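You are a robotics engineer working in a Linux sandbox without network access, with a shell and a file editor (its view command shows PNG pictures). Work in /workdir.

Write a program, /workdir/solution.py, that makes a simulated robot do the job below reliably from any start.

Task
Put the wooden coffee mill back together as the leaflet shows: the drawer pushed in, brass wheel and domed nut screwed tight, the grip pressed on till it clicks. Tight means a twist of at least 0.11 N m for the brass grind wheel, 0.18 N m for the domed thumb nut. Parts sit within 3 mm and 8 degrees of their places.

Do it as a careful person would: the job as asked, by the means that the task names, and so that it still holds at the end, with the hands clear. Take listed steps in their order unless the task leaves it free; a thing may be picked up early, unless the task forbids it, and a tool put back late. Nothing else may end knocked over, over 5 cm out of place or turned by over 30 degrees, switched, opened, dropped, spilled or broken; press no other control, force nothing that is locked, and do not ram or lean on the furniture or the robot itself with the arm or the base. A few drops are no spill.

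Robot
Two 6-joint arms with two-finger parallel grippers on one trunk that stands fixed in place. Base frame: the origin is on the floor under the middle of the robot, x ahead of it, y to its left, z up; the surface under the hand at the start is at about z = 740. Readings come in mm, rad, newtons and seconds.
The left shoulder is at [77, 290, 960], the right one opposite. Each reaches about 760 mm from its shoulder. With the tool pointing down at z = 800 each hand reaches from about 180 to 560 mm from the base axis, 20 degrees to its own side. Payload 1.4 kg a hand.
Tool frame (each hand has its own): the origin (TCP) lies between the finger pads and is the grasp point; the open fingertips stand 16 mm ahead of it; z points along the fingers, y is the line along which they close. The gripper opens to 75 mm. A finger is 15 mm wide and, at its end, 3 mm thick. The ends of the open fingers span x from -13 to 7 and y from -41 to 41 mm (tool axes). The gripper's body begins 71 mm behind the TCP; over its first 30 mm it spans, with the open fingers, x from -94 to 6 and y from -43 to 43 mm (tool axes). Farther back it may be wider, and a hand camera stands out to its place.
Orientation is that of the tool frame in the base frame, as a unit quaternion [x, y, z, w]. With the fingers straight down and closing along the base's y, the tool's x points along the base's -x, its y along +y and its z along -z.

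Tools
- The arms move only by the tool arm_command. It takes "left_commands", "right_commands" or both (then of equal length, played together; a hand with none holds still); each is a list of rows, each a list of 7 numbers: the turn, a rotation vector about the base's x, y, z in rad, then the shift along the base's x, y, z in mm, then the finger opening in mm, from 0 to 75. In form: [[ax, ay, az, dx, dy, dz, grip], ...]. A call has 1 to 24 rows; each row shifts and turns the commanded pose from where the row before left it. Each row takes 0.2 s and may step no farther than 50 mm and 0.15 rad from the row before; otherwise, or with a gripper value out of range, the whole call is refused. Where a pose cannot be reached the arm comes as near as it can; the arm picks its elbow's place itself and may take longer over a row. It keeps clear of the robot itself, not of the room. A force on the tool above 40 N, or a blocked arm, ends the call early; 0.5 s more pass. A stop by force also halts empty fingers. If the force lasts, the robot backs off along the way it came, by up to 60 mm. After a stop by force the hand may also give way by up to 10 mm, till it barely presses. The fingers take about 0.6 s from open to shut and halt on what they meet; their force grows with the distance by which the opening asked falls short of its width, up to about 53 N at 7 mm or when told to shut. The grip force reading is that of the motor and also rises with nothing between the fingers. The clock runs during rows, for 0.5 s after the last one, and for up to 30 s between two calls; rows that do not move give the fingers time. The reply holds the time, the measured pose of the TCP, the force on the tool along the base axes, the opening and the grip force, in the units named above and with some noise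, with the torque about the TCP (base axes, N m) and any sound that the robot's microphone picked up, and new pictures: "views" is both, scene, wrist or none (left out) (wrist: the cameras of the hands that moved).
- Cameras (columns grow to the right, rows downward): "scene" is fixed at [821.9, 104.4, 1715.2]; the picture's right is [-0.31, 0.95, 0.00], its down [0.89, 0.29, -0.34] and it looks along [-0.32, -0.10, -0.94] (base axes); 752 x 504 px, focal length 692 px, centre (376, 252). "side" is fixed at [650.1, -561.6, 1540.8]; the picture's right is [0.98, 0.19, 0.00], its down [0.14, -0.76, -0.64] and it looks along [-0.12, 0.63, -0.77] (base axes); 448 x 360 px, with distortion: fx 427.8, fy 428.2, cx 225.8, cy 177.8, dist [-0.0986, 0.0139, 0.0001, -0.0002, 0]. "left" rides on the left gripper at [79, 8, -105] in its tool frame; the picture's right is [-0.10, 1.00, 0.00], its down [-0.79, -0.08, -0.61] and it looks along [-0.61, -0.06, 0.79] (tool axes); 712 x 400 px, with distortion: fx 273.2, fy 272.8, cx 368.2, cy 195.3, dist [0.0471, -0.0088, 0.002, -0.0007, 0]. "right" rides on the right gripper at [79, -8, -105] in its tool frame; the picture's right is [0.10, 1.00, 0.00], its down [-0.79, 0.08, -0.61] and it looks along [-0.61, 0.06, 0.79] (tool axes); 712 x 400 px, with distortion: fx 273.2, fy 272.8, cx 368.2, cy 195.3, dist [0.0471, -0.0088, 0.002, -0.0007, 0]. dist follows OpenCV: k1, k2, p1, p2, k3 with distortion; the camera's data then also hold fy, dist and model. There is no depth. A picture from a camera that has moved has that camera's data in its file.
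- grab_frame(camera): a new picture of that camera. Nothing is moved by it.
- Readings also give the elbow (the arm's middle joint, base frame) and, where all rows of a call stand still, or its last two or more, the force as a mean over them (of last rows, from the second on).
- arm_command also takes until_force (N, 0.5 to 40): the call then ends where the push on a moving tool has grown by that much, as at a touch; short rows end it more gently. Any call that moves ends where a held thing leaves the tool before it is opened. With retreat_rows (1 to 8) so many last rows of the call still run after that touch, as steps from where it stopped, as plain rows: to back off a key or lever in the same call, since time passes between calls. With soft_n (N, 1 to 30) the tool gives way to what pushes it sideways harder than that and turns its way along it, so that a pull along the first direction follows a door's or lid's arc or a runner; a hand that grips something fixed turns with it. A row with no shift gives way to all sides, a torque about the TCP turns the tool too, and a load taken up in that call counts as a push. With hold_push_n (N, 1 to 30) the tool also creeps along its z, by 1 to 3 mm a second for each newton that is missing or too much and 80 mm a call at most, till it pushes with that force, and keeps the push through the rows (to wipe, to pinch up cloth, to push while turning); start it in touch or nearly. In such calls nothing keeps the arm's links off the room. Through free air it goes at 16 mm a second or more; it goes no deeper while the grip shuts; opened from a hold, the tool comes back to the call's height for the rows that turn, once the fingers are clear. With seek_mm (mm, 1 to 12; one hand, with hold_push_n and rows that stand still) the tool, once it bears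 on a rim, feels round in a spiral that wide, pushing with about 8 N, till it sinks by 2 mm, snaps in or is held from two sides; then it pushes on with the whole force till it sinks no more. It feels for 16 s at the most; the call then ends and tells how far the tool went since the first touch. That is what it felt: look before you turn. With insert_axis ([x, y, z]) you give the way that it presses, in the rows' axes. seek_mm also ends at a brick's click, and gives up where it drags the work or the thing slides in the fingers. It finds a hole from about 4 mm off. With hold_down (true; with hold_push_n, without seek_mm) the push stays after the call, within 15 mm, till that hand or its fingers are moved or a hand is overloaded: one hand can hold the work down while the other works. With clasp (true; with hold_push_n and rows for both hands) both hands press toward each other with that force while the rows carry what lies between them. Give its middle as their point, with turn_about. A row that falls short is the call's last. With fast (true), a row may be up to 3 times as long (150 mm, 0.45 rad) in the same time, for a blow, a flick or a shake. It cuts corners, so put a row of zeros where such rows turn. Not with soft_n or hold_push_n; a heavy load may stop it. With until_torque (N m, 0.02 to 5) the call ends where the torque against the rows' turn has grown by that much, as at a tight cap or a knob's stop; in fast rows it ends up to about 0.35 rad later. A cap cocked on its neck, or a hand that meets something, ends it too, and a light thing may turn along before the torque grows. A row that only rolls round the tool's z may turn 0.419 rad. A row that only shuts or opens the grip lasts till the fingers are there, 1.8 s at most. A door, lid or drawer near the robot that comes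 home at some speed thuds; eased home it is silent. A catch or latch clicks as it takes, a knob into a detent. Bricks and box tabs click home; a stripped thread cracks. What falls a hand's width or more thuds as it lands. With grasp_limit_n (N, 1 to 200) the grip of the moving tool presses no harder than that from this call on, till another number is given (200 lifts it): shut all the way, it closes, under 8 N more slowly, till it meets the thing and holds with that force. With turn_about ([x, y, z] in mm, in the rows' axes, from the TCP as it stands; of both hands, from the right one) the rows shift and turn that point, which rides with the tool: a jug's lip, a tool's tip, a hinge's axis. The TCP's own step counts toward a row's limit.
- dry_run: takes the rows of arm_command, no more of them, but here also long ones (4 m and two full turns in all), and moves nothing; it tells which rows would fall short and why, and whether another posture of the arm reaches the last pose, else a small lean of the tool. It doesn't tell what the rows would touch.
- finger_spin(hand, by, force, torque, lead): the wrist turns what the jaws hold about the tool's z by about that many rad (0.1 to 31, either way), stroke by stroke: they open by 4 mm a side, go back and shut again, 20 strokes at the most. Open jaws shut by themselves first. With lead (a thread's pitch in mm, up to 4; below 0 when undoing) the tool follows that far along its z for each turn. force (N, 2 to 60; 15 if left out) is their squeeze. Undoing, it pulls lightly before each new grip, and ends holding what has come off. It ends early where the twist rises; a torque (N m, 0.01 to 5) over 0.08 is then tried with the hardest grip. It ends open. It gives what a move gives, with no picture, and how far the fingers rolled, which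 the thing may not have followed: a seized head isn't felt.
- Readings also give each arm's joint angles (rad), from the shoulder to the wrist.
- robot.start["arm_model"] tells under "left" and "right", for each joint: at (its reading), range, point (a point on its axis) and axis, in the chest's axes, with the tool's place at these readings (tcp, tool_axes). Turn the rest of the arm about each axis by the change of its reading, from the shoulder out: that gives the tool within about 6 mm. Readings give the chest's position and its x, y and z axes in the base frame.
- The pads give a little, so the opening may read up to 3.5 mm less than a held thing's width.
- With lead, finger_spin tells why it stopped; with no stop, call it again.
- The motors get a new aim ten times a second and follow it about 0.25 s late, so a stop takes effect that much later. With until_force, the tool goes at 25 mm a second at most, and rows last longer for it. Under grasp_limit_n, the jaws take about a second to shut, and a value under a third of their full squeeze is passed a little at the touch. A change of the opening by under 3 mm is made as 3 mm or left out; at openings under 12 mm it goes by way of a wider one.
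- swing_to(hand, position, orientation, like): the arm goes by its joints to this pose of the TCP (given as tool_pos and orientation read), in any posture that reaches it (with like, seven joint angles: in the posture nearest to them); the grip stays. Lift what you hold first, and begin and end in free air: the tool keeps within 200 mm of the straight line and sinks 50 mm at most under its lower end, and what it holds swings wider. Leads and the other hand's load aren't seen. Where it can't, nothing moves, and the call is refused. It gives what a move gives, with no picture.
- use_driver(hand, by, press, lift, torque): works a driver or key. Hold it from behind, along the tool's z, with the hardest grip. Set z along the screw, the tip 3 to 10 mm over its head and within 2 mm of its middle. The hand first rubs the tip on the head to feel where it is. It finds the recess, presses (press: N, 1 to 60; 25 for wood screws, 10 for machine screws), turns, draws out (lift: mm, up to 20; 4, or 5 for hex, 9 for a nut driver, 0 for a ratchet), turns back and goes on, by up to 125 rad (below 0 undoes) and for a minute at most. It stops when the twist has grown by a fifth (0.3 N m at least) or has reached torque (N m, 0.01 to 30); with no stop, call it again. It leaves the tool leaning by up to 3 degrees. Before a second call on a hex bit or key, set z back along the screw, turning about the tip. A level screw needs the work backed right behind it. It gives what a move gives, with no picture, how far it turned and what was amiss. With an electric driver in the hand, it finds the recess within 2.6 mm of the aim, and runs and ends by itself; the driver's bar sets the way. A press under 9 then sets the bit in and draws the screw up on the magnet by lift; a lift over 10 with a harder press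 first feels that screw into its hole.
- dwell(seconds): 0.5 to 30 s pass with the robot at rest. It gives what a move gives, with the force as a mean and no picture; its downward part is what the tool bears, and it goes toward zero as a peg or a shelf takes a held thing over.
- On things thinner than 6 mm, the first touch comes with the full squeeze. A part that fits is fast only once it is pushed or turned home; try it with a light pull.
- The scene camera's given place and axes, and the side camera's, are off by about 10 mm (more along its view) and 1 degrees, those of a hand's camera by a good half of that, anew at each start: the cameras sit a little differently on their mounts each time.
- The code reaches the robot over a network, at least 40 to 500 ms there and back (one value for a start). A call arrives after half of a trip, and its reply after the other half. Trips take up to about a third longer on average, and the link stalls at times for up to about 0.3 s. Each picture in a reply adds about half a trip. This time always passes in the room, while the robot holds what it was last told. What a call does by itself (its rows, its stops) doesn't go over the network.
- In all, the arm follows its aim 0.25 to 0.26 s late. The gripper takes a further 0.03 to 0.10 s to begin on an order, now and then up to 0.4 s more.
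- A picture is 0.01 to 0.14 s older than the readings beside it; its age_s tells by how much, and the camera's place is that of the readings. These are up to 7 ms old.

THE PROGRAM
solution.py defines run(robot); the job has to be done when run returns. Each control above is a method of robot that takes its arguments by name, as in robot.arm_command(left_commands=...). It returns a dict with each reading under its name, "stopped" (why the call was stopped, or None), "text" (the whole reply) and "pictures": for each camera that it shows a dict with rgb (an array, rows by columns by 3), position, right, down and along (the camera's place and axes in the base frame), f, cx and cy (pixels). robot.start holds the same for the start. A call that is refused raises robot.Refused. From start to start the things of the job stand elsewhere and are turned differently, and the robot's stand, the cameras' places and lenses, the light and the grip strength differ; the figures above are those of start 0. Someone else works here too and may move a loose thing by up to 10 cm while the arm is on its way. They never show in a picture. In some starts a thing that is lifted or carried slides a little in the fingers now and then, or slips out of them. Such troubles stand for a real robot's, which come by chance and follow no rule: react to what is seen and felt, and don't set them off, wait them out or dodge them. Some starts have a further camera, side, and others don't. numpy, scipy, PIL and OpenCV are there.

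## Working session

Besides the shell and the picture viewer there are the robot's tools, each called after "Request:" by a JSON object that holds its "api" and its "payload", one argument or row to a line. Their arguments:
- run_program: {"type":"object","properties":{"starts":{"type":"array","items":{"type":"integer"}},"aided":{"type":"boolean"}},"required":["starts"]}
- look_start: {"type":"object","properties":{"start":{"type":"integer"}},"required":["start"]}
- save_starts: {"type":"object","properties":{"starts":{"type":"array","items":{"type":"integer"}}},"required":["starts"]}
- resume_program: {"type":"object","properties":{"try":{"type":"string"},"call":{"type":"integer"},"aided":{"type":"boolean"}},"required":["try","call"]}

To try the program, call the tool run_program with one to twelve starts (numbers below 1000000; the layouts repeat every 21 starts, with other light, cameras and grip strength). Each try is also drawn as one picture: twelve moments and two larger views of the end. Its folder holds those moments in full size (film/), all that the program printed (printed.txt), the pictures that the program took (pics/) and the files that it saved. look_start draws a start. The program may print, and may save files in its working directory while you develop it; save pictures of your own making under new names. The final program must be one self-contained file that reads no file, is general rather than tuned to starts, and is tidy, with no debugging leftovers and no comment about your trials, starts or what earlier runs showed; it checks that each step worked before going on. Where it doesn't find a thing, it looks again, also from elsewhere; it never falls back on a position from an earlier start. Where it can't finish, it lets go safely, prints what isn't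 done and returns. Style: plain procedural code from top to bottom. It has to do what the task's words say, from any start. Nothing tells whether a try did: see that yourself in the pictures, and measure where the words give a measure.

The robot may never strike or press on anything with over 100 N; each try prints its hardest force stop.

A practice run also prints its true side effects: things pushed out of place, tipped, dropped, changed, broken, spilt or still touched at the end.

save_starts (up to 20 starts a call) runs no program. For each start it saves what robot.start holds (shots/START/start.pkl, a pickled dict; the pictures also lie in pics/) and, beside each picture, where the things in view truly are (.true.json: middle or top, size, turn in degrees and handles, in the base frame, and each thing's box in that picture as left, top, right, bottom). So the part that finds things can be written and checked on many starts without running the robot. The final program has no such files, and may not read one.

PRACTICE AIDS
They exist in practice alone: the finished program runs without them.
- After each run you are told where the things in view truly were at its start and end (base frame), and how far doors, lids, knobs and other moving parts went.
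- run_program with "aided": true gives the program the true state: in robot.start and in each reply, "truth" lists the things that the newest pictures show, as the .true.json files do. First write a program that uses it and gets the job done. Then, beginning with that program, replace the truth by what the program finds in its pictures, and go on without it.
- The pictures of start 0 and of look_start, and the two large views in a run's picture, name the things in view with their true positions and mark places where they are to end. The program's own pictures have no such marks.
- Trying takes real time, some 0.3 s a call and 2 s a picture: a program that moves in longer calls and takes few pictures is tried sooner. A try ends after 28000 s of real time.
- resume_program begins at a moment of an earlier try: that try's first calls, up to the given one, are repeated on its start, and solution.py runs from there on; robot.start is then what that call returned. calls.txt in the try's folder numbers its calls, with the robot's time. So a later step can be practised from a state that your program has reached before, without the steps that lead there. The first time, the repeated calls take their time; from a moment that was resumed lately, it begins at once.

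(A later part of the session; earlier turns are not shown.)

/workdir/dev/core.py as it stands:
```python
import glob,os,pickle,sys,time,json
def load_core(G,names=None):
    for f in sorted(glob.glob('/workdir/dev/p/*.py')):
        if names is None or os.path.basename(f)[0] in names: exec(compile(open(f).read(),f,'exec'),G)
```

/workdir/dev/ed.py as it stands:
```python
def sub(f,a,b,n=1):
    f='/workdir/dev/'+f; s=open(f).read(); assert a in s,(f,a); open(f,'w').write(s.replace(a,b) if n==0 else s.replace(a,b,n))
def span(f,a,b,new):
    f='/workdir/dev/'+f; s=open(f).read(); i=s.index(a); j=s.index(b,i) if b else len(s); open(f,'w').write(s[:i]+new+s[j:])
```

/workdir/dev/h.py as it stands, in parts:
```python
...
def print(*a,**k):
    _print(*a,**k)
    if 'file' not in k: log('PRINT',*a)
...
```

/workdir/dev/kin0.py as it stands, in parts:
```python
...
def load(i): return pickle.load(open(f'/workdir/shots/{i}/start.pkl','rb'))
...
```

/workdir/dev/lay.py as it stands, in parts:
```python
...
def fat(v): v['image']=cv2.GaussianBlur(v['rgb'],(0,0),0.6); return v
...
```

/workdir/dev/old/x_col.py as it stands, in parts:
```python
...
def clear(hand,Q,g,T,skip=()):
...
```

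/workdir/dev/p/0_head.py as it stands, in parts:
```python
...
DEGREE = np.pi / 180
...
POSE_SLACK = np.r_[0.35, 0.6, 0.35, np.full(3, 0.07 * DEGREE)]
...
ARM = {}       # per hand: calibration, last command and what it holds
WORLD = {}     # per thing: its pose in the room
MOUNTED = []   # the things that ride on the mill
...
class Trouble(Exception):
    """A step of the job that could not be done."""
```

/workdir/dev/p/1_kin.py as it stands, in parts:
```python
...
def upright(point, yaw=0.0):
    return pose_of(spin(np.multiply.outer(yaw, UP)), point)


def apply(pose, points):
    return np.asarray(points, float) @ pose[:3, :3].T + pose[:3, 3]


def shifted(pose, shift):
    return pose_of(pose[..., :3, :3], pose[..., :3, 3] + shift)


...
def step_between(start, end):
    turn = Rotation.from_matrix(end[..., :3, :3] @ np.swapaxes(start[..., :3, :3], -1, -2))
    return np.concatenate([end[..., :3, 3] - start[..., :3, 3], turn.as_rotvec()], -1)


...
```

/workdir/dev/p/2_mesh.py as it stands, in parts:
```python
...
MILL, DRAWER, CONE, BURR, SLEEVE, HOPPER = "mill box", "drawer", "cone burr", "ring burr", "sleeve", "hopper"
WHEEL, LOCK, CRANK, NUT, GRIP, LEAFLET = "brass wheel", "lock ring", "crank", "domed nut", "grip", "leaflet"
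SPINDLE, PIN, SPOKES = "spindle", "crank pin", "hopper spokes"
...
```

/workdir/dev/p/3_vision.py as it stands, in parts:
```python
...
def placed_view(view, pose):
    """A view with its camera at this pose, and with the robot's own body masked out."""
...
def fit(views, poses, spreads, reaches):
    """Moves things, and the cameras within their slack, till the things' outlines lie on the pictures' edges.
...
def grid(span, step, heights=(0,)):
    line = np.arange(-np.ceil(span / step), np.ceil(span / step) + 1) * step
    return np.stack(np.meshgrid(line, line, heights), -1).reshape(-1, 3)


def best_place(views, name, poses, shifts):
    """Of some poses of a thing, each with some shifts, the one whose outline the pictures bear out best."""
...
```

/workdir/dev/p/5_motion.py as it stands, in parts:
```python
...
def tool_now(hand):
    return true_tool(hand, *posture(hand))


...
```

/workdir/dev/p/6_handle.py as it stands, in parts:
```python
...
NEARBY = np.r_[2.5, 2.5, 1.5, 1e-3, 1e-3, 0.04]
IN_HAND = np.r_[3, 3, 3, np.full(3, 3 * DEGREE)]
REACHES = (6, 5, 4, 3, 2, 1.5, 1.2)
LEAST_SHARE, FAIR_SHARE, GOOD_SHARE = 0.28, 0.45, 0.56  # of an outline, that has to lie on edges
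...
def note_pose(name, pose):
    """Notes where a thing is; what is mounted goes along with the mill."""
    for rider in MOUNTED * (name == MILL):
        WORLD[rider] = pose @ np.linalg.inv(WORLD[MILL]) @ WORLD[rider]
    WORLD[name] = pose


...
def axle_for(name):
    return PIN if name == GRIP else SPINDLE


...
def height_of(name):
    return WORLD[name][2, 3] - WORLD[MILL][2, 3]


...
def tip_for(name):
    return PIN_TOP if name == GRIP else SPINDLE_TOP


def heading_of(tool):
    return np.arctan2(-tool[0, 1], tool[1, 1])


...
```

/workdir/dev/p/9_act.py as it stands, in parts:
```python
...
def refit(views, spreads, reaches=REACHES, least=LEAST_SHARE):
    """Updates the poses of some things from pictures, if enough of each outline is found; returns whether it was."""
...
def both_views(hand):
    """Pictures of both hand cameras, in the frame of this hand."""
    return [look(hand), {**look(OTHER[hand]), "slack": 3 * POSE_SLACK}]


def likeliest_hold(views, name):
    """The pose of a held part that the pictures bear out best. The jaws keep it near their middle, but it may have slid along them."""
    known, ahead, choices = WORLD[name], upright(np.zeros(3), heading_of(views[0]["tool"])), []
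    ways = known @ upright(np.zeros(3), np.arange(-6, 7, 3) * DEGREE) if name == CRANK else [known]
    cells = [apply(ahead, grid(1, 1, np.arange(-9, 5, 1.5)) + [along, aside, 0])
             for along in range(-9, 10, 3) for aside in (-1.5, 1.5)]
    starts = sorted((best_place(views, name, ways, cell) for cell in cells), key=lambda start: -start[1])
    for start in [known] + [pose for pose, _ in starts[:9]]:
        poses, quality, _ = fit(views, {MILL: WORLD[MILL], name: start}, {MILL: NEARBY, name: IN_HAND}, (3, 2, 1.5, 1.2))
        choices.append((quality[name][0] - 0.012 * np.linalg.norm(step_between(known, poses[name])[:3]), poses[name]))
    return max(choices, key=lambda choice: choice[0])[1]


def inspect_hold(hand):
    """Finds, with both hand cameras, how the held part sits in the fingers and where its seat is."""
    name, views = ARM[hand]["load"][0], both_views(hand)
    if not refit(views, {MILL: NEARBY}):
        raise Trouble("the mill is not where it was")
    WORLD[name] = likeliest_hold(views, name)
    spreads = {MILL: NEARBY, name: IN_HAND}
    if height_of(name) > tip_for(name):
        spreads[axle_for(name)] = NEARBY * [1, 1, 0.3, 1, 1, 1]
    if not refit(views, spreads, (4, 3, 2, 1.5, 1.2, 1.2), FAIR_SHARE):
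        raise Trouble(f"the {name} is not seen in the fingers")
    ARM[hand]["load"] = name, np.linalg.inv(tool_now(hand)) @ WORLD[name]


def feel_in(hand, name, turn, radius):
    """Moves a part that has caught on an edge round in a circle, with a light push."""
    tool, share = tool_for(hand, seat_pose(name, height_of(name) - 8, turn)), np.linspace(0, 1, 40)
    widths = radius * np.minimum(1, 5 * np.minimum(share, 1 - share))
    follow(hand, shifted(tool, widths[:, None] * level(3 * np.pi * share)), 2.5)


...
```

```bash
cd /workdir/dev; cat > t74.py <<'E'
from lay import *; import sys,re
for fn in sorted(glob.glob('/workdir/runs/053_start2[49]/fit_*_box.pkl')+glob.glob('/workdir/runs/053_start31/fit_*_box.pkl')+glob.glob('/workdir/runs/049_start19/fit_*_box.pkl')+glob.glob('/workdir/runs/049_start4/fit_*_box.pkl')):
    f=pickle.load(open(fn,'rb'))
    if f['by'] not in('inspect_hold','refit') or SPINDLE not in f['poses']: continue
    ARM.update(f['ARM']); WORLD.clear(); WORLD.update(f['WORLD']); MOUNTED[:]=f['MOUNTED']; views=[fat(v) for v in f['views']]
    name=list(f['poses'])[1]; r=f['result']; s='%s %-6s old m %.2f tip %s %.2f'%(fn[18:].replace('_start','').replace('/fit','')[:-8],name[-6:],r[1][MILL][0],(r[0][SPINDLE]-r[0][MILL])[:2,3],r[1][SPINDLE][0])
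    WORLD[name]=r[0][name]; WORLD[SPINDLE]=WORLD[MILL]; m0=r[0][MILL]; t=time.time()
    p,_=best_place(views,MILL,[WORLD[MILL]],grid(6,1.5)); note_pose(MILL,p); d=(p-m0)[:3,3]
    refit(views,{MILL:NEARBY},(4,3,2,1.5,1.2))
    s+=' | search %s fit %s'%(d[:2],(WORLD[MILL]-m0)[:3,3])
    for reaches in ((4,3,2,1.5,1.2,1.2),(2,2,1.5,1.2,1.2)):
        P,Q,_=fit(views,{n:WORLD[n] for n in (MILL,name,SPINDLE)},{MILL:NEARBY,name:IN_HAND,SPINDLE:NEARBY*[1,1,.3,1,1,1]},reaches)
        s+=' | m %.2f tip %s %.2f'%(Q[MILL][0],(P[SPINDLE]-P[MILL])[:2,3],Q[SPINDLE][0])
    print(s,flush=True)
E
python3 t74.py | sed 's/  */ /g'
```

```text
start19_190 e burr old m 0.84 tip [-0.9 1.3] 0.92 | search [-1.6 0.1] fit [-1.4 0.3 0.2] | m 0.84 tip [-0.3 0.6] 0.92 | m 0.84 tip [-0.3 0.5] 0.91
start19_226 g burr old m 0.82 tip [ 0.2 -0.4] 0.96 | search [-0.9 -1.2] fit [-0.8 -1.2 0.7] | m 0.80 tip [ 0.2 -0.4] 0.94 | m 0.79 tip [ 0.1 -0.2] 0.93
start19_263 sleeve old m 0.80 tip [ 0.3 -0.3] 0.93 | search [-0.2 -0.6] fit [-0.1 -0.6 0.5] | m 0.82 tip [ 0.3 -0.3] 0.95 | m 0.82 tip [ 0.2 -0.2] 0.96
start19_302 hopper old m 0.80 tip [-1. 0.5] 0.77 | search [-1.2 2. ] fit [-0.8 2.1 -0.7] | m 0.81 tip [-1.2 0.8] 0.78 | m 0.81 tip [-1.2 0.6] 0.76
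start19_348 wheel old m 0.69 tip [ 2.2 -0.7] 0.51 | search [-1.5 1.3] fit [-2.1 1.1 1.4] | m 0.68 tip [-2.2 1.3] 0.86 | m 0.62 tip [-2.1 0.8] 0.83
start19_359 wheel old m 0.67 tip [ 2.3 -0.6] 0.51 | search [-1.6 1.5] fit [-3. 1.3 2. ] | m 0.61 tip [-2. 0.4] 0.86 | m 0.55 tip [-0.8 0.3] 0.87
start19_481 k ring old m 0.68 tip [-1.5 1.2] 0.95 | search [-1.5 1.8] fit [-0. 0.4 -0.1] | m 0.69 tip [-1.4 1.1] 0.92 | m 0.68 tip [-1.2 1.2] 0.90
start19_513 crank old m 0.72 tip [-1.5 1.5] 0.93 | search [-1.4 3.1] fit [-1.4 2. 0.6] | m 0.69 tip [-0.6 1.1] 0.85 | m 0.68 tip [-0.4 0.9] 0.86
start19_543 ed nut old m 0.73 tip [-2.5 -0.4] 0.66 | search [-0.1 1.2] fit [-0.2 0.1 0.3] | m 0.73 tip [-2.5 -0.3] 0.68 | m 0.72 tip [-2.5 -0.3] 0.71
start4_164 e burr old m 0.83 tip [-3.3 2.7] 0.89 | search [-2.2 -1.2] fit [-1.1 -2. 0.7] | m 0.81 tip [ 0.3 -0.1] 0.74 | m 0.81 tip [ 0.4 -0.1] 0.74
start4_243 g burr old m 0.81 tip [-0.6 0.8] 0.82 | search [ 0.1 -0.2] fit [ 0.5 -0.2 -0.2] | m 0.80 tip [ 0.4 -0.6] 0.96 | m 0.79 tip [ 0.3 -0.6] 0.97
start4_284 sleeve old m 0.84 tip [-0.1 -0.3] 0.92 | search [-0.2 -0.2] fit [-0.2 -0.3 0.2] | m 0.83 tip [-0.1 -0.3] 0.95 | m 0.83 tip [-0.1 -0.3] 0.95
start4_321 hopper old m 0.81 tip [-0.5 0.3] 0.97 | search [-0.2 0.2] fit [-0.2 -0. 0.2] | m 0.82 tip [-0.5 0.4] 0.98 | m 0.81 tip [-0.4 0.5] 0.97
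start4_357 wheel old m 0.74 tip [-0.4 -0.3] 0.96 | search [-0. -0.2] fit [-0. -0.1 0. ] | m 0.75 tip [-0.4 -0.3] 0.96 | m 0.74 tip [-0.5 -0.3] 0.92
start4_457 k ring old m 0.73 tip [ 0.4 -0.5] 0.98 | search [ 0. -0.1] fit [-0. 0. -0.1] | m 0.73 tip [-0.5 -0.2] 0.87 | m 0.72 tip [-0.7 -0.1] 0.82
start4_492 crank old m 0.80 tip [0.5 0.5] 1.00 | search [0.1 0.1] fit [0. 0.1 0.1] | m 0.81 tip [0.4 0.4] 0.99 | m 0.80 tip [0.3 0.3] 0.97
start4_503 crank old m 0.81 tip [0.5 0.1] 0.94 | search [ 4.5 -1.5] fit [ 5.4 -1.5 -1. ] | m 0.35 tip [ 1.2 -0.3] 0.85 | m 0.37 tip [ 0.8 -0.2] 0.85
start4_536 ed nut old m 0.73 tip [-0. 0.4] 0.91 | search [-0.1 -0. ] fit [-0. 0. 0.1] | m 0.74 tip [0.1 0.3] 0.94 | m 0.73 tip [-0. 0.2] 0.88
start24_201 e burr old m 0.81 tip [ 0.5 -0.7] 0.97 | search [-0.7 -0.5] fit [-0.6 -0.7 0.9] | m 0.82 tip [ 0.4 -0.8] 0.95 | m 0.80 tip [ 0.5 -0.7] 0.97
start24_237 g burr old m 0.86 tip [ 0.4 -0.5] 0.96 | search [-1.4 -1.6] fit [-1.2 -1.4 1. ] | m 0.86 tip [ 0.3 -0.5] 0.96 | m 0.86 tip [ 0.4 -0.4] 0.94
start24_278 sleeve old m 0.86 tip [-0.5 0.7] 0.92 | search [-0.7 -0.1] fit [-0.4 -0.1 0.4] | m 0.86 tip [-0.4 0.7] 0.91 | m 0.86 tip [-0.6 0.7] 0.92
start24_324 hopper old m 0.85 tip [-0. 0.1] 0.97 | search [-0.1 -0.2] fit [-0.1 -0.3 0.6] | m 0.85 tip [-0. 0.] 0.98 | m 0.86 tip [-0.1 0.1] 0.97
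start24_370 wheel old m 0.81 tip [-0.7 -1.6] 0.71 | search [-1.3 -1. ] fit [ 0.2 0. -0.3] | m 0.80 tip [-0.2 0.2] 0.95 | m 0.79 tip [-0.2 0.2] 0.95
start24_464 k ring old m 0.78 tip [ 0.5 -0.2] 0.95 | search [-0.1 -0.1] fit [-0. 0.1 0.1] | m 0.78 tip [ 0.7 -0.3] 0.99 | m 0.78 tip [ 0.4 -0. ] 0.93
start24_498 crank old m 0.82 tip [ 1.1 -0.7] 0.81 | search [0. 0.1] fit [0. 0.1 0.1] | m 0.82 tip [ 1. -0.7] 0.81 | m 0.82 tip [ 1. -0.6] 0.82
start24_523 crank old m 0.54 tip [-0.3 -1.8] 0.65 | search [-1. -0.2] fit [ 0.2 -1.7 -1.3] | m 0.81 tip [-0.8 -1.8] 0.63 | m 0.51 tip [-0.9 0.1] 0.63
start24_534 crank old m 0.84 tip [ 0.8 -1. ] 0.92 | search [0.1 0.2] fit [0.1 0.3 0.1] | m 0.84 tip [ 0.8 -0.7] 0.95 | m 0.85 tip [ 0.7 -0.6] 0.97
start24_570 ed nut old m 0.78 tip [-4.1 -1.3] 0.53 | search [-1.7 -1.1] fit [-0. 0.1 0.2] | m 0.80 tip [0.5 0.2] 0.97 | m 0.79 tip [0.1 0.2] 0.90
start24_584 ed nut old m 0.80 tip [-4.3 -1.3] 0.50 | search [0. 0.] fit [-0.1 0. -0.1] | m 0.81 tip [1.1 0.3] 1.00 | m 0.80 tip [0.7 0.3] 1.00
start24_598 ed nut old m 0.80 tip [-4.5 -0.1] 0.79 | search [-0.1 0.2] fit [-0.1 0.1 0.3] | m 0.80 tip [0.6 0.6] 1.00 | m 0.79 tip [0.5 0.6] 0.96
start24_612 ed nut old m 0.78 tip [-3.9 0.3] 0.81 | search [0. 0.2] fit [-0.1 0. 0.1] | m 0.78 tip [0.2 0.2] 0.93 | m 0.78 tip [0.3 0.4] 0.82
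start24_624 ed nut old m 0.79 tip [-4.2 0.4] 0.82 | search [-0.1 0.1] fit [-0.1 0. 0. ] | m 0.79 tip [0.2 0.2] 0.97 | m 0.78 tip [0.2 0.3] 0.86
start24_699 ed nut old m 0.60 tip [-2.9 0.5] 0.79 | search [ 2.6 -0.4] fit [ 3.2 0.4 -0.6] | m 0.79 tip [0.3 0.3] 1.00 | m 0.79 tip [0.1 0.3] 0.97
start24_711 ed nut old m 0.80 tip [-4.1 0.1] 0.73 | search [-1.9 -0.1] fit [-0.4 -0. 0.3] | m 0.80 tip [0.5 0.2] 0.90 | m 0.79 tip [0.4 0.2] 0.97
start29_180 e burr old m 0.83 tip [-0.3 0.2] 0.88 | search [-0.4 0.1] fit [-0.6 -0.4 0.8] | m 0.82 tip [-0.3 0.2] 0.88 | m 0.81 tip [-0.2 0.2] 0.86
start29_218 g burr old m 0.78 tip [ 0. -0.1] 0.98 | search [-0.5 -0.4] fit [-0.4 -0.5 0.5] | m 0.78 tip [ 0. -0.1] 0.98 | m 0.78 tip [ 0. -0.1] 0.98
start29_254 sleeve old m 0.81 tip [-0. -0.2] 0.99 | search [-0.5 -0.4] fit [-0.5 -0.6 0.7] | m 0.81 tip [ 0. -0.2] 1.00 | m 0.81 tip [-0. -0.2] 0.99
start29_291 hopper old m 0.79 tip [-2. 1.2] 0.76 | search [-0.9 -0.3] fit [-0.1 0.6 -0.8] | m 0.80 tip [-0.5 0.1] 0.91 | m 0.80 tip [-0.4 -0.1] 0.91
start29_328 wheel old m 0.67 tip [ 3.1 -0.5] 0.53 | search [-2.9 1.3] fit [-2.5 1. 1.2] | m 0.64 tip [-1.7 0.8] 0.86 | m 0.57 tip [-1.2 0.6] 0.78
start29_341 wheel old m 0.65 tip [ 3. -0.5] 0.55 | search [-2.9 1.4] fit [-2.1 1. 1.2] | m 0.63 tip [-1.9 0.9] 0.72 | m 0.58 tip [-1.7 0.8] 0.70
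start29_353 wheel old m 0.65 tip [ 3. -0.7] 0.51 | search [-3. 1.4] fit [-2.3 1.2 1.3] | m 0.61 tip [-1.7 0.5] 0.73 | m 0.54 tip [-1.3 0.5] 0.65
start29_488 k ring old m 0.66 tip [-0.6 2. ] 0.93 | search [-1.5 2.1] fit [-0.5 1. -0.1] | m 0.66 tip [-0.7 1.9] 0.89 | m 0.65 tip [-0.6 1.7] 0.88
start29_520 crank old m 0.64 tip [-1.7 0.2] 0.63 | search [-3.8 1.7] fit [-1.5 1.2 0.5] | m 0.65 tip [-1.1 1. ] 0.44 | m 0.64 tip [-1.1 0.9] 0.41
start29_533 crank old m 0.65 tip [-1.8 0.1] 0.65 | search [-3. 1.6] fit [-1.4 1.2 0.2] | m 0.66 tip [-0.9 2.2] 0.97 | m 0.66 tip [-0.8 1.8] 0.88
start29_563 ed nut old m 0.62 tip [ 2.5 -0.1] 0.60 | search [-3. 3.1] fit [-3.3 2.6 0.7] | m 0.47 tip [-1.2 1.2] 0.97 | m 0.41 tip [-0.6 0.6] 0.97
start29_576 ed nut old m 0.63 tip [2.7 0. ] 0.57 | search [-3.1 3.1] fit [-3.7 2.7 1.2] | m 0.46 tip [-1.3 1. ] 0.86 | m 0.40 tip [-0.6 0.2] 0.83
start29_589 ed nut old m 0.60 tip [2.8 0. ] 0.48 | search [-3.1 3.1] fit [-3.8 2.7 1.1] | m 0.44 tip [-1. 1.2] 0.74 | m 0.38 tip [-0.2 0.4] 0.73
start29_601 ed nut old m 0.60 tip [2.8 0.1] 0.52 | search [-1.6 1.6] fit [-2.1 1. 0.6] | m 0.58 tip [-1.6 1.8] 0.72 | m 0.52 tip [-1.4 1.4] 0.72
start29_613 ed nut old m 0.60 tip [2.7 0.1] 0.52 | search [-3. 1.6] fit [-2.7 1.1 0.8] | m 0.56 tip [-1.7 1.7] 0.83 | m 0.51 tip [-1.2 1.3] 0.86
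start29_649 ed nut old m 0.65 tip [-1.5 0.6] 0.53 | search [-1.5 1.5] fit [-1. 0.5 0.1] | m 0.65 tip [-1.8 0.5] 0.69 | m 0.65 tip [-1.7 0.5] 0.64
start31_170 e burr old m 0.75 tip [ 0.2 -0.1] 0.97 | search [0.3 0.1] fit [ 0.3 -0. 0. ] | m 0.76 tip [ 0.2 -0.2] 0.95 | m 0.73 tip [0.7 0.3] 0.97
start31_207 g burr old m 0.88 tip [ 0.2 -0.3] 0.89 | search [-0.9 0.5] fit [-1.6 1.3 1.5] | m 0.87 tip [-1.2 1. ] 0.86 | m 0.71 tip [-0.1 0.1] 0.84
start31_244 sleeve old m 0.78 tip [ 0.4 -0.3] 0.98 | search [ 0.1 -0.1] fit [ 0.1 -0.2 0.3] | m 0.77 tip [ 0.3 -0.3] 0.96 | m 0.78 tip [ 0.3 -0.3] 0.98
start31_283 hopper old m 0.78 tip [-1.6 -2. ] 0.94 | search [-0.9 -4.1] fit [-1. -2.6 0.6] | m 0.79 tip [-1.6 -2. ] 0.96 | m 0.78 tip [-1.8 -2. ] 0.91
start31_322 wheel old m 0.70 tip [-1.4 -1. ] 0.93 | search [-0.1 -1.6] fit [-2.4 -1.1 2.1] | m 0.66 tip [-1. -0.5] 0.94 | m 0.55 tip [ 0.3 -0.1] 0.93
start31_423 k ring old m 0.74 tip [-1.8 -1.2] 0.90 | search [ 0. -1.4] fit [-0.1 -0.2 0.5] | m 0.74 tip [-1.8 -1.3] 0.94 | m 0.75 tip [-1.1 -0.6] 0.81
start31_455 crank old m 0.74 tip [-0.5 -0.5] 0.67 | search [-1.6 -1.7] fit [-2.1 -0.9 1.1] | m 0.74 tip [-1.4 -1.4] 1.00 | m 0.55 tip [-0.9 -0.5] 0.93
start31_490 ed nut old m 0.71 tip [-0.6 -1. ] 0.82 | search [-1.7 -0.3] fit [-0.4 -0.2 0.2] | m 0.70 tip [-0.4 -1. ] 0.74 | m 0.70 tip [-0.4 -1. ] 0.76
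```

```bash
cd /workdir/dev; cat > x.py <<'E'
from ed import *
span('p/9_act.py','def likeliest_hold(views, name):','def feel_in(','''def likeliest(views, name, starts, spread):
    """Fits a thing from where it should be and from further starts, and takes the pose that the pictures bear out best."""
    known, choices = WORLD[name], []
    for start in [known, *starts]:
        poses, quality, _ = fit(views, {name: start}, {name: spread}, (3, 2, 1.5, 1.2))
        choices.append((quality[name][0] - 0.012 * np.linalg.norm(step_between(known, poses[name])[:3]), poses[name]))
    WORLD[name] = max(choices, key=lambda choice: choice[0])[1]


def likely_holds(views, name):
    """Poses of a held part that the pictures suggest. The jaws keep it near their middle, but it may have slid along them."""
    ahead = upright(np.zeros(3), heading_of(views[0]["tool"]))
    ways = WORLD[name] @ upright(np.zeros(3), np.arange(-6, 7, 3) * DEGREE if name == CRANK else np.zeros(1))
    cells = [apply(ahead, grid(1, 1, np.arange(-9, 5, 1.5)) + [along, aside, 0])
             for along in range(-9, 10, 3) for aside in (-1.5, 1.5)]
    return [pose for pose, _ in sorted((best_place(views, name, ways, cell) for cell in cells), key=lambda start: -start[1])[:9]]


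def aligned_on_mill(views):
    """Finds the mill in the pictures of both hands; returns their views, held fast where they agree on it."""
    starts, fits = (WORLD[MILL], best_place(views[:1], MILL, [WORLD[MILL]], grid(6, 1.5))[0]), []
    for start in starts:
        poses, quality, cameras = fit(views, {MILL: start}, {MILL: NEARBY}, REACHES[:3] + REACHES)
        fits.append((quality[MILL][0], poses[MILL], cameras))
    share, pose, cameras = max(fits, key=lambda result: result[0])
    if share < LEAST_SHARE:
        raise Trouble("the mill is not where it was")
    note_pose(MILL, pose)
    return [placed_view({**view, "slack": POSE_SLACK / 10}, camera) for view, camera in zip(views, cameras)]


def inspect_hold(hand):
    """Finds, with both hand cameras, how the held part sits in the fingers and where its seat is."""
    name = ARM[hand]["load"][0]
    views, axle = aligned_on_mill(both_views(hand)), axle_for(name)
    likeliest(views, name, likely_holds(views, name), IN_HAND)
    if not refit(views, {name: IN_HAND}, (2, 1.5, 1.2), FAIR_SHARE):
        raise Trouble(f"the {name} is not seen in the fingers")
    ARM[hand]["load"] = name, np.linalg.inv(tool_now(hand)) @ WORLD[name]
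    if height_of(name) > tip_for(name):
        likeliest(views, axle, shifted(WORLD[axle], grid(2.4, 1.2)[::2]), NEARBY * [1, 1, 0.3, 1, 1, 1])


''')
E
python3 x.py; cat > t74.py <<'E'
from lay import *; import sys,re,lay
fs=[f for p in sys.argv[1:] for f in sorted(glob.glob('/workdir/runs/%s/fit_*_box.pkl'%p))]
for fn in fs:
    f=pickle.load(open(fn,'rb'))
    if f['by'] not in('inspect_hold','refit') or not({SPINDLE,PIN}&set(f['poses'])): continue
    ARM.update(f['ARM']); WORLD.clear(); WORLD.update(f['WORLD']); MOUNTED[:]=f['MOUNTED']; views=[fat(v) for v in f['views']]
    name=list(f['poses'])[1]; ax=axle_for(name); r=f['result']; s='%s %-5s old m %.2f h %.2f tip %s %.2f'%(fn[23:].replace('/fit','')[:-8],name[-5:],r[1][MILL][0],r[1][name][0],(r[0][ax]-r[0][MILL])[:2,3]*(ax==SPINDLE),r[1][ax][0])
    WORLD[SPINDLE]=WORLD[MILL]; t=time.time(); old=r[0][name]-r[0][ax]
    views=aligned_on_mill(views); q=fit(views,{MILL:WORLD[MILL]},{MILL:NEARBY},(1.2,))[1][MILL][0]
    likeliest(views,name,likely_holds(views,name),IN_HAND); refit(views,{name:IN_HAND},(2,1.5,1.2),0)
    likeliest(views,ax,shifted(WORLD[ax],grid(2.4,1.2)[::2]),NEARBY*[1,1,.3,1,1,1])
    Q=fit(views,{name:WORLD[name],ax:WORLD[ax]},{name:IN_HAND,ax:NEARBY},(1.2,))[1]
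    s+=' | m %.2f h %.2f tip %s %.2f | change %s %.0fs'%(q,Q[name][0],(WORLD[ax]-WORLD[MILL])[:2,3]*(ax==SPINDLE),Q[ax][0],(WORLD[name]-WORLD[ax]-old)[:3,3],time.time()-t)
    print(s,flush=True)
E
(python3 t74.py 049_start19 053_start29 049_start4 > o1.txt & python3 t74.py 053_start24 053_start31 > o2.txt; wait); cat o1.txt o2.txt | sed 's/  */ /g'
```

```text
19_190 burr old m 0.84 h 0.87 tip [-0.9 1.3] 0.92 | m 0.85 h 0.82 tip [ 0. -0.2] 0.97 | change [-0.9 1.9 0.2] 2s
19_226 burr old m 0.82 h 0.92 tip [ 0.2 -0.4] 0.96 | m 0.83 h 0.90 tip [-0.1 -0.1] 0.92 | change [-0.2 -0.1 0.4] 2s
19_263 leeve old m 0.80 h 0.91 tip [ 0.3 -0.3] 0.93 | m 0.82 h 0.96 tip [0.1 0. ] 0.92 | change [-0.1 -0.1 0.1] 1s
19_302 opper old m 0.80 h 0.75 tip [-1. 0.5] 0.77 | m 0.81 h 0.71 tip [-0.1 -0.1] 0.93 | change [ 1.3 -1.3 0. ] 4s
19_348 wheel old m 0.69 h 0.95 tip [ 2.2 -0.7] 0.51 | m 0.67 h 0.96 tip [-1.8 2.3] 0.88 | change [ 3.9 -3. -0.8] 3s
19_359 wheel old m 0.67 h 0.96 tip [ 2.3 -0.6] 0.51 | m 0.63 h 0.95 tip [-1.7 2.5] 0.83 | change [ 3.9 -3.1 -0.8] 2s
19_481 ring old m 0.68 h 0.95 tip [-1.5 1.2] 0.95 | m 0.67 h 0.95 tip [-0.5 0.7] 0.94 | change [-0. -0.4 -0.2] 2s
19_513 crank old m 0.72 h 0.81 tip [-1.5 1.5] 0.93 | m 0.70 h 0.78 tip [-0.7 1. ] 0.94 | change [-0.8 0.4 0.2] 4s
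19_543 d nut old m 0.73 h 0.89 tip [-2.5 -0.4] 0.66 | m 0.73 h 0.90 tip [-1.8 2.1] 0.91 | change [-0.8 -2.5 -0.1] 3s
19_638 grip old m 0.71 h 0.81 tip [-0. 0.] 0.78 | m 0.71 h 0.82 tip [-0. 0.] 0.77 | change [-0.2 -0.3 0.2] 3s
29_180 burr old m 0.83 h 0.93 tip [-0.3 0.2] 0.88 | m 0.83 h 0.91 tip [ 0. -0.1] 0.96 | change [-0.5 1.2 0.1] 1s
29_218 burr old m 0.78 h 0.95 tip [ 0. -0.1] 0.98 | m 0.81 h 0.90 tip [-0.1 -0.1] 0.98 | change [ 0.1 0.2 -0.4] 2s
29_254 leeve old m 0.81 h 0.91 tip [-0. -0.2] 0.99 | m 0.82 h 0.95 tip [ 0. -0.] 0.98 | change [-0.5 -0.2 -0.1] 2s
29_291 opper old m 0.79 h 0.78 tip [-2. 1.2] 0.76 | m 0.81 h 0.74 tip [-0.1 -0.1] 0.94 | change [-1.9 0.6 -0.8] 2s
29_328 wheel old m 0.67 h 0.93 tip [ 3.1 -0.5] 0.53 | m 0.66 h 0.94 tip [-1.1 2.2] 0.90 | change [ 4.3 -2.6 0.3] 3s
29_341 wheel old m 0.65 h 0.93 tip [ 3. -0.5] 0.55 | m 0.63 h 0.94 tip [-1.2 2.3] 0.93 | change [ 4.4 -2.9 0.7] 2s
29_353 wheel old m 0.65 h 0.92 tip [ 3. -0.7] 0.51 | m 0.64 h 0.92 tip [-1.1 2.3] 0.90 | change [ 4.3 -3. 0.8] 3s
29_488 ring old m 0.66 h 0.97 tip [-0.6 2. ] 0.93 | m 0.64 h 0.99 tip [-0.8 1.6] 0.90 | change [ 0.2 0.1 -0.1] 3s
29_520 crank old m 0.64 h 0.72 tip [-1.7 0.2] 0.63 | m 0.64 h 0.71 tip [-0.3 2.1] 0.88 | change [-1.5 -1.9 0.9] 4s
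29_533 crank old m 0.65 h 0.71 tip [-1.8 0.1] 0.65 | m 0.65 h 0.72 tip [0.1 2. ] 0.96 | change [-1.8 -2. 0.9] 4s
29_563 d nut old m 0.62 h 0.87 tip [ 2.5 -0.1] 0.60 | m 0.62 h 0.83 tip [-1.6 2.2] 0.97 | change [ 4. -2.3 -0.5] 3s
29_576 d nut old m 0.63 h 0.87 tip [2.7 0. ] 0.57 | m 0.63 h 0.82 tip [-1.8 2.1] 0.94 | change [ 3.6 -2. -0.5] 3s
29_589 d nut old m 0.60 h 0.85 tip [2.8 0. ] 0.48 | m 0.61 h 0.82 tip [-0.5 2.4] 0.82 | change [ 3.4 -2.4 -1.2] 3s
29_601 d nut old m 0.60 h 0.88 tip [2.8 0.1] 0.52 | m 0.62 h 0.85 tip [-1.8 2.5] 0.84 | change [ 4.4 -2.4 -0.9] 3s
29_613 d nut old m 0.60 h 0.82 tip [2.7 0.1] 0.52 | m 0.61 h 0.82 tip [-1.7 2.2] 0.84 | change [ 3.4 -2. -1.4] 3s
29_649 d nut old m 0.65 h 0.86 tip [-1.5 0.6] 0.53 | m 0.63 h 0.85 tip [-1.4 2.1] 0.86 | change [-0.2 -1.5 0.2] 3s
29_770 grip old m 0.74 h 0.81 tip [-0. 0.] 0.84 | m 0.74 h 0.81 tip [-0. 0.] 0.86 | change [-0. -0. -0.] 3s
4_164 burr old m 0.83 h 0.91 tip [-3.3 2.7] 0.89 | m 0.87 h 0.77 tip [ 0.1 -0.1] 1.00 | change [-3. 2.4 -0.3] 1s
4_243 burr old m 0.81 h 0.93 tip [-0.6 0.8] 0.82 | m 0.82 h 0.88 tip [ 0.1 -0.5] 0.94 | change [-0.9 1.6 -0.3] 1s
4_284 leeve old m 0.84 h 0.84 tip [-0.1 -0.3] 0.92 | m 0.83 h 0.98 tip [-0.1 -0.3] 0.93 | change [0.1 0.2 0.4] 1s
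4_321 opper old m 0.81 h 0.76 tip [-0.5 0.3] 0.97 | m 0.84 h 0.77 tip [-0.2 0.2] 1.00 | change [-0.1 -0.1 0. ] 1s
4_357 wheel old m 0.74 h 0.95 tip [-0.4 -0.3] 0.96 | m 0.76 h 0.95 tip [-0.1 -0.2] 0.93 | change [-0.2 -0.1 0. ] 1s
4_457 ring old m 0.73 h 0.95 tip [ 0.4 -0.5] 0.98 | m 0.73 h 0.95 tip [1.1 0.6] 1.00 | change [-0.9 -1. -0.2] 1s
4_492 crank old m 0.80 h 0.79 tip [0.5 0.5] 1.00 | m 0.80 h 0.79 tip [0.4 0.3] 0.99 | change [0.1 0.2 0. ] 2s
4_503 crank old m 0.81 h 0.78 tip [0.5 0.1] 0.94 | m 0.82 h 0.78 tip [0.4 0.2] 0.97 | change [ 0.1 -0.1 0.3] 2s
4_536 d nut old m 0.73 h 0.94 tip [-0. 0.4] 0.91 | m 0.74 h 0.96 tip [0.1 0.2] 0.91 | change [-0.1 0.2 0.2] 2s
4_640 grip old m 0.80 h 0.76 tip [-0. 0.] 0.92 | m 0.82 h 0.76 tip [-0. 0.] 0.95 | change [ 0.1 -0.1 -0. ] 2s
24_201 burr old m 0.81 h 0.92 tip [ 0.5 -0.7] 0.97 | m 0.82 h 0.88 tip [ 0.4 -0.7] 0.96 | change [ 1.6 1.4 -0.3] 2s
24_237 burr old m 0.86 h 0.95 tip [ 0.4 -0.5] 0.96 | m 0.85 h 0.83 tip [ 0.1 -0.3] 0.96 | change [ 0.2 -0.1 0.2] 4s
24_278 leeve old m 0.86 h 0.93 tip [-0.5 0.7] 0.92 | m 0.85 h 0.89 tip [ 0.6 -0.9] 0.92 | change [-1.1 1.4 0.2] 2s
24_324 opper old m 0.85 h 0.76 tip [-0. 0.1] 0.97 | m 0.88 h 0.78 tip [-0. 0.1] 0.97 | change [0. 0.1 0.2] 3s
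24_370 wheel old m 0.81 h 0.95 tip [-0.7 -1.6] 0.71 | m 0.82 h 0.96 tip [-0.5 0. ] 0.97 | change [-0.7 -1.7 -0.1] 2s
24_464 ring old m 0.78 h 0.97 tip [ 0.5 -0.2] 0.95 | m 0.79 h 0.96 tip [ 0.5 -0.1] 0.98 | change [-0. -0. 0.1] 3s
24_498 crank old m 0.82 h 0.43 tip [ 1.1 -0.7] 0.81 | m 0.85 h 0.82 tip [-0.2 0.6] 0.89 | change [0.2 0.3 0.2] 4s
24_523 crank old m 0.54 h 0.78 tip [-0.3 -1.8] 0.65 | m 0.81 h 0.84 tip [-0. 0.7] 0.88 | change [-2. -4.2 0.4] 4s
24_534 crank old m 0.84 h 0.83 tip [ 0.8 -1. ] 0.92 | m 0.86 h 0.85 tip [0.1 0.4] 1.00 | change [ 0.5 -1.5 -0.1] 3s
24_570 d nut old m 0.78 h 0.98 tip [-4.1 -1.3] 0.53 | m 0.80 h 1.00 tip [1.1 0.7] 1.00 | change [-5.3 -2.3 1.2] 4s
24_584 d nut old m 0.80 h 0.97 tip [-4.3 -1.3] 0.50 | m 0.81 h 0.99 tip [0.9 0.2] 1.00 | change [-5.3 -1.7 0.7] 3s
24_598 d nut old m 0.80 h 0.97 tip [-4.5 -0.1] 0.79 | m 0.81 h 0.96 tip [0.3 0.2] 1.00 | change [-4.9 -0.3 1. ] 4s
24_612 d nut old m 0.78 h 0.97 tip [-3.9 0.3] 0.81 | m 0.79 h 0.99 tip [1.1 0.6] 0.93 | change [-5.1 -0.4 1.3] 4s
24_624 d nut old m 0.79 h 0.97 tip [-4.2 0.4] 0.82 | m 0.80 h 0.97 tip [0.8 0.1] 1.00 | change [-5.3 0.2 1.1] 4s
24_699 d nut old m 0.60 h 0.97 tip [-2.9 0.5] 0.79 | m 0.81 h 0.93 tip [0.2 0.1] 1.00 | change [-4.5 -0.1 0.8] 3s
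24_711 d nut old m 0.80 h 0.95 tip [-4.1 0.1] 0.73 | m 0.80 h 0.95 tip [ 0.4 -0.9] 0.93 | change [-4.6 1. 1.2] 3s
24_847 grip old m 0.81 h 0.77 tip [0. 0.] 0.90 | m 0.82 h 0.74 tip [0. 0.] 0.89 | change [ 0.1 -0.2 -0. ] 3s
31_170 burr old m 0.75 h 0.91 tip [ 0.2 -0.1] 0.97 | m 0.77 h 0.92 tip [ 0.1 -0.1] 0.96 | change [-0.4 0.2 -0.1] 2s
31_207 burr old m 0.88 h 0.94 tip [ 0.2 -0.3] 0.89 | m 0.89 h 0.83 tip [ 0.5 -0.3] 0.98 | change [ 0.2 -0.6 -0.6] 2s
31_244 leeve old m 0.78 h 0.93 tip [ 0.4 -0.3] 0.98 | m 0.78 h 0.90 tip [-1.3 1.1] 0.93 | change [ 1.5 -1.3 0.5] 2s
31_283 opper old m 0.78 h 0.80 tip [-1.6 -2. ] 0.94 | m 0.80 h 0.72 tip [ 0.3 -0.2] 0.97 | change [-0.7 0.7 0.4] 3s
31_322 wheel old m 0.70 h 0.98 tip [-1.4 -1. ] 0.93 | m 0.69 h 0.99 tip [-1.4 -1.3] 0.93 | change [ 0.1 0.7 -0.1] 2s
31_423 ring old m 0.74 h 0.91 tip [-1.8 -1.2] 0.90 | m 0.76 h 0.91 tip [-0.9 -2.2] 0.94 | change [-0.9 1. 0.3] 2s
31_455 crank old m 0.74 h 0.73 tip [-0.5 -0.5] 0.67 | m 0.73 h 0.77 tip [-1. -1.9] 0.95 | change [ 0.1 1.7 -0.5] 3s
31_490 d nut old m 0.71 h 0.96 tip [-0.6 -1. ] 0.82 | m 0.70 h 0.97 tip [-1.8 -0.9] 0.94 | change [1.1 0. 0.4] 3s
31_600 grip old m 0.75 h 0.83 tip [-0. 0.] 0.88 | m 0.75 h 0.82 tip [-0. 0.] 0.88 | change [-0. -0. 0.] 3s
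```

```bash
cd /workdir/runs; for d in 049_start19 053_start29 053_start31 053_start22; do echo $d; grep -a "seated" $d/log.txt | sed 's/  */ /g; s/| mill.*//' | cut -c1-140; done
```

```text
049_start19
[209] seated cone burr 1.7 [ 1.3 0.9 86.7] yaw -125.1 lean 0.3 TRUE cone burr [ 0. 0. 85.] yaw -59.0 tilt 0 
[247] seated ring burr 1.4 [ 0.1 -0.2 86.4] yaw -109.9 lean 0.1 TRUE ring burr [-1.1 -0.9 85. ] yaw 5.0 tilt 0 
[282] seated sleeve 1.1 [ 0.5 -0.5 112.1] yaw -69.7 lean 0.5 TRUE sleeve [ -0.1 -1. 111. ] yaw 22.0 tilt 0 
[323] seated hopper 1.6 [ 1.9 1. 92.6] yaw -177.6 lean 0.2 TRUE hopper [-0.1 -1. 91. ] yaw 1.0 tilt 0 
[332] seated hopper 2.0 [ 2.2 1.3 93. ] yaw -180.0 lean 0.4 TRUE hopper [-0.1 -1. 91. ] yaw 0.0 tilt 0 
[396] seated brass wheel 7.1 [ 0.5 -1.6 148.1] yaw -126.1 lean 0.9 TRUE brass wheel [ -0. 0. 149.] yaw -31.0 tilt 0 
[399] seated brass wheel 7.9 [ -0.2 -0.3 148.9] yaw -126.5 lean 1.5 TRUE brass wheel [ -0. 0. 149.] yaw -31.0 tilt 0 
[465] seated brass wheel -1.2 [ 0.4 -1.1 139.8] yaw -0.0 lean 1.4 TRUE brass wheel [ 0. 0. 141.] yaw 21.0 tilt 0 
[494] seated lock ring 1.1 [ 1.6 1.1 154.4] yaw -110.2 lean 1.3 TRUE lock ring [ -1. 0.1 153. ] yaw -35.0 tilt 0 
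[526] seated crank 1.9 [ 1.5 1.9 163.4] yaw 3.4 lean 4.7 TRUE crank [ -0.2 0.1 155. ] yaw 5.0 tilt 4 
[557] seated domed nut 7.3 [ 1.3 1.9 184.3] yaw -145.4 lean 0.4 TRUE domed nut [ 0. -0. 183.] yaw -30.0 tilt 0 
[561] seated domed nut 7.2 [ 1.4 1.5 184.2] yaw -145.3 lean 0.3 TRUE domed nut [ 0. -0. 183.] yaw -30.0 tilt 0 
[619] seated domed nut 1.2 [ 2.1 1.4 178.2] yaw -0.0 lean 0.1 TRUE domed nut [ 0. -0. 177.] yaw 4.0 tilt 0 
[623] seated crank 1.1 [ 2.1 2.2 162.6] yaw 3.0 lean 0.8 TRUE crank [ -0.4 0.4 161. ] yaw 4.0 tilt 0 
[648] seated grip 2.9 [ 79.4 7.2 171.1] yaw -124.5 lean 0.3 TRUE grip [ 78. 5.9 170. ] yaw -70.0 tilt 0 
[662] seated grip 1.2 [ 79.3 6.7 169.5] yaw -124.4 lean 1.1 TRUE grip [ 78. 5.9 169. ] yaw -70.0 tilt 0 
053_start29
[201] seated cone burr 1.4 [ 0.6 0.1 86.4] yaw -89.9 lean 0.1 TRUE cone burr [ 0.9 -1.1 85. ] yaw 0.0 tilt 0 
[239] seated ring burr 1.4 [ 0. 0.2 86.4] yaw -119.9 lean 0.2 TRUE ring burr [ 0. 0. 85.] yaw -31.0 tilt 0 
[274] seated sleeve 0.5 [ 0.8 -0.3 111.6] yaw -79.8 lean 0.4 TRUE sleeve [ 1. -0.1 111. ] yaw 27.0 tilt 0 
[312] seated hopper -0.6 [ 2.3 1.1 90.4] yaw 0.3 lean 0.1 TRUE hopper [ 1. -0.1 91. ] yaw -1.0 tilt 0 
[371] seated brass wheel 7.1 [ 0.1 -2.5 148.1] yaw -124.9 lean 0.8 TRUE brass wheel [ 0. 0. 150.] yaw -41.0 tilt 0 
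[376] seated brass wheel 41.6 [ 0.3 -2.5 182.6] yaw -124.7 lean 2.0 TRUE brass wheel [ 0. 0. 150.] yaw -41.0 tilt 0 
[391] seated brass wheel 7.8 [ 1.9 1. 148.8] yaw -124.7 lean 0.7 TRUE brass wheel [ 0. 0. 150.] yaw -41.0 tilt 0 
[397] seated brass wheel 7.3 [ 2.1 0.3 148.3] yaw -124.7 lean 1.3 TRUE brass wheel [ 0. 0. 150.] yaw -41.0 tilt 0 
[473] seated brass wheel -0.9 [ 2.1 0.9 140.1] yaw -0.1 lean 1.8 TRUE brass wheel [ 0. -0. 141.] yaw -41.0 tilt 0 
[503] seated lock ring -1.2 [ 2. 0.6 152.2] yaw -139.8 lean 0.7 TRUE lock ring [ -1. 0.1 153. ] yaw -53.0 tilt 0 
[547] seated crank -0.1 [ 2.1 0.9 161.4] yaw 5.1 lean 3.9 TRUE crank [ -0.6 -0.4 155. ] yaw 8.0 tilt 5 
[663] seated domed nut 4.3 [ 0.6 0.8 181.3] yaw -149.8 lean 0.8 TRUE domed nut [ 0. -0. 183.] yaw -42.0 tilt 0 
[667] seated domed nut 5.6 [ 2.4 1.3 182.6] yaw -149.9 lean 0.5 TRUE domed nut [ 0. -0. 183.] yaw -42.0 tilt 0 
[749] seated domed nut -0.5 [ 2. 1.3 176.5] yaw 0.1 lean 0.3 TRUE domed nut [ 0. 0. 177.] yaw -8.0 tilt 0 
[753] seated crank -1.1 [ 2.3 1.5 160.4] yaw 1.0 lean 1.5 TRUE crank [ -0.4 1.1 161. ] yaw 0.0 tilt 0 
[782] seated grip 0.7 [ 80.3 2.6 169.7] yaw -125.6 lean 0.6 TRUE grip [ 78.1 0.8 170. ] yaw -9.0 tilt 0 
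[797] seated grip -1.0 [ 79.9 2.1 167.7] yaw -125.6 lean 0.4 TRUE grip [ 78.1 0.8 169. ] yaw -9.0 tilt 0 
053_start31
[188] seated cone burr 1.0 [ 0.6 0.3 86. ] yaw -99.9 lean 1.1 TRUE cone burr [ 0. 0. 85.] yaw 0.0 tilt 0 
[228] seated ring burr 1.3 [-0.1 0.1 86.3] yaw -59.6 lean 0.5 TRUE ring burr [-0.2 -1. 85. ] yaw 18.0 tilt 0 
[264] seated sleeve 0.7 [ 0.6 0. 111.7] yaw -94.8 lean 0.3 TRUE sleeve [ 0.8 -1.2 111. ] yaw 27.0 tilt 0 
[306] seated hopper 1.8 [-1.4 1.3 92.8] yaw 0.6 lean 0.2 TRUE hopper [-0. 0. 91.] yaw 1.0 tilt 0 
[338] seated brass wheel 10.1 [ -0.9 1.8 151.1] yaw -115.3 lean 1.6 TRUE brass wheel [ -0. 0. 149.] yaw -10.0 tilt 0 
[343] seated brass wheel 9.7 [ -1.3 2.3 150.7] yaw -115.3 lean 1.1 TRUE brass wheel [ -0. 0. 149.] yaw -10.0 tilt 0 
[403] seated brass wheel 0.9 [ -0.9 1.7 141.8] yaw -0.0 lean 1.9 TRUE brass wheel [ 0. 0. 141.] yaw 55.0 tilt 0 
[437] seated lock ring 0.7 [ -1.3 1.5 154.1] yaw -129.9 lean 0.4 TRUE lock ring [ 0. 0. 153.] yaw -58.0 tilt 0 
[469] seated crank 1.8 [ -1.3 1.9 163.4] yaw 3.0 lean 4.4 TRUE crank [ 0.1 -0.9 155. ] yaw 5.0 tilt 4 
[503] seated domed nut 7.6 [ -0.8 1.8 184.6] yaw -135.9 lean 1.6 TRUE domed nut [ 0. 0. 183.] yaw -76.0 tilt 0 
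[507] seated domed nut 6.5 [ -0.3 0.3 183.5] yaw -135.9 lean 0.5 TRUE domed nut [ 0. 0. 183.] yaw -76.0 tilt 0 
[577] seated domed nut 1.5 [ -0.4 1.2 178.5] yaw 0.2 lean 1.2 TRUE domed nut [ 0. 0. 177.] yaw -41.0 tilt 0 
[581] seated crank 1.1 [ -0.5 2. 162.6] yaw 2.2 lean 1.5 TRUE crank [ -0.1 0.1 161. ] yaw 2.0 tilt 0 
[611] seated grip 3.2 [ 77. 5.2 172.7] yaw -120.6 lean 0.4 TRUE grip [ 77.6 2.6 170. ] yaw -49.0 tilt 0 
[627] seated grip 1.7 [ 77.1 5.4 171.3] yaw -120.4 lean 0.3 TRUE grip [ 78.8 3.4 169. ] yaw -49.0 tilt 0 
053_start22
[184] seated cone burr 1.4 [-0.3 0.1 86.4] yaw -69.8 lean 0.5 TRUE cone burr [ 0. 0. 85.] yaw 56.0 tilt 0 
[227] seated ring burr 1.3 [-0.2 0.2 86.3] yaw -54.9 lean 0.8 TRUE ring burr [ 0. 0. 85.] yaw 19.0 tilt 0 
[279] seated sleeve 0.7 [ 0.7 -0.2 111.7] yaw -44.7 lean 0.3 TRUE sleeve [ 1. 0.1 111. ] yaw 45.0 tilt 0 
[316] seated hopper 0.9 [ 0.1 -0.4 91.9] yaw 4.6 lean 0.2 TRUE hopper [ 0.1 -1. 91. ] yaw 5.0 tilt 0 
[325] seated hopper 0.8 [ 0.8 0. 91.8] yaw 0.3 lean 0.4 TRUE hopper [ 1. 0.1 91. ] yaw 1.0 tilt 0 
[358] seated brass wheel 8.8 [ 0.5 0.5 149.8] yaw -95.3 lean 1.0 TRUE brass wheel [ 0. 0. 149.] yaw 12.0 tilt 0 
[363] seated brass wheel 9.2 [ -0.4 1.2 150.2] yaw -95.3 lean 1.0 TRUE brass wheel [ 0. 0. 149.] yaw 12.0 tilt 0 
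[423] seated brass wheel 0.3 [ 0.2 0.5 141.3] yaw 0.0 lean 1.5 TRUE brass wheel [ 0. 0. 141.] yaw 76.0 tilt 0 
[454] seated lock ring 0.3 [ -0.1 0. 153.7] yaw -75.0 lean 0.6 TRUE lock ring [ -1. -0.1 153. ] yaw -1.0 tilt 0 
[488] seated crank 1.1 [ 0.1 0.6 162.6] yaw 4.2 lean 4.0 TRUE crank [ 0. 0. 155.] yaw 5.0 tilt 5 
[520] seated domed nut 6.8 [ 0.9 0.1 183.8] yaw -124.9 lean 1.4 TRUE domed nut [ 0. 0. 183.] yaw -56.0 tilt 0 
[524] seated domed nut 6.6 [ 1.1 -0.3 183.6] yaw -125.0 lean 0.5 TRUE domed nut [ 0. 0. 183.] yaw -56.0 tilt 0 
[594] seated domed nut 0.9 [ 0.4 0.2 177.9] yaw 0.2 lean 0.6 TRUE domed nut [ 0. 0. 177.] yaw -20.0 tilt 0 
[598] seated crank 0.2 [ 0.2 0.5 161.7] yaw 2.9 lean 0.4 TRUE crank [ 0.1 -0. 161. ] yaw 2.0 tilt 0 
[631] seated grip 2.0 [ 78. 4.7 171. ] yaw -90.0 lean 0.6 TRUE grip [ 77. 3.7 170. ] yaw 8.0 tilt 0 
[647] seated grip 1.3 [ 78.3 4.9 170.4] yaw -90.0 lean 0.4 TRUE grip [ 78. 3.8 169. ] yaw 8.0 tilt 0 
```

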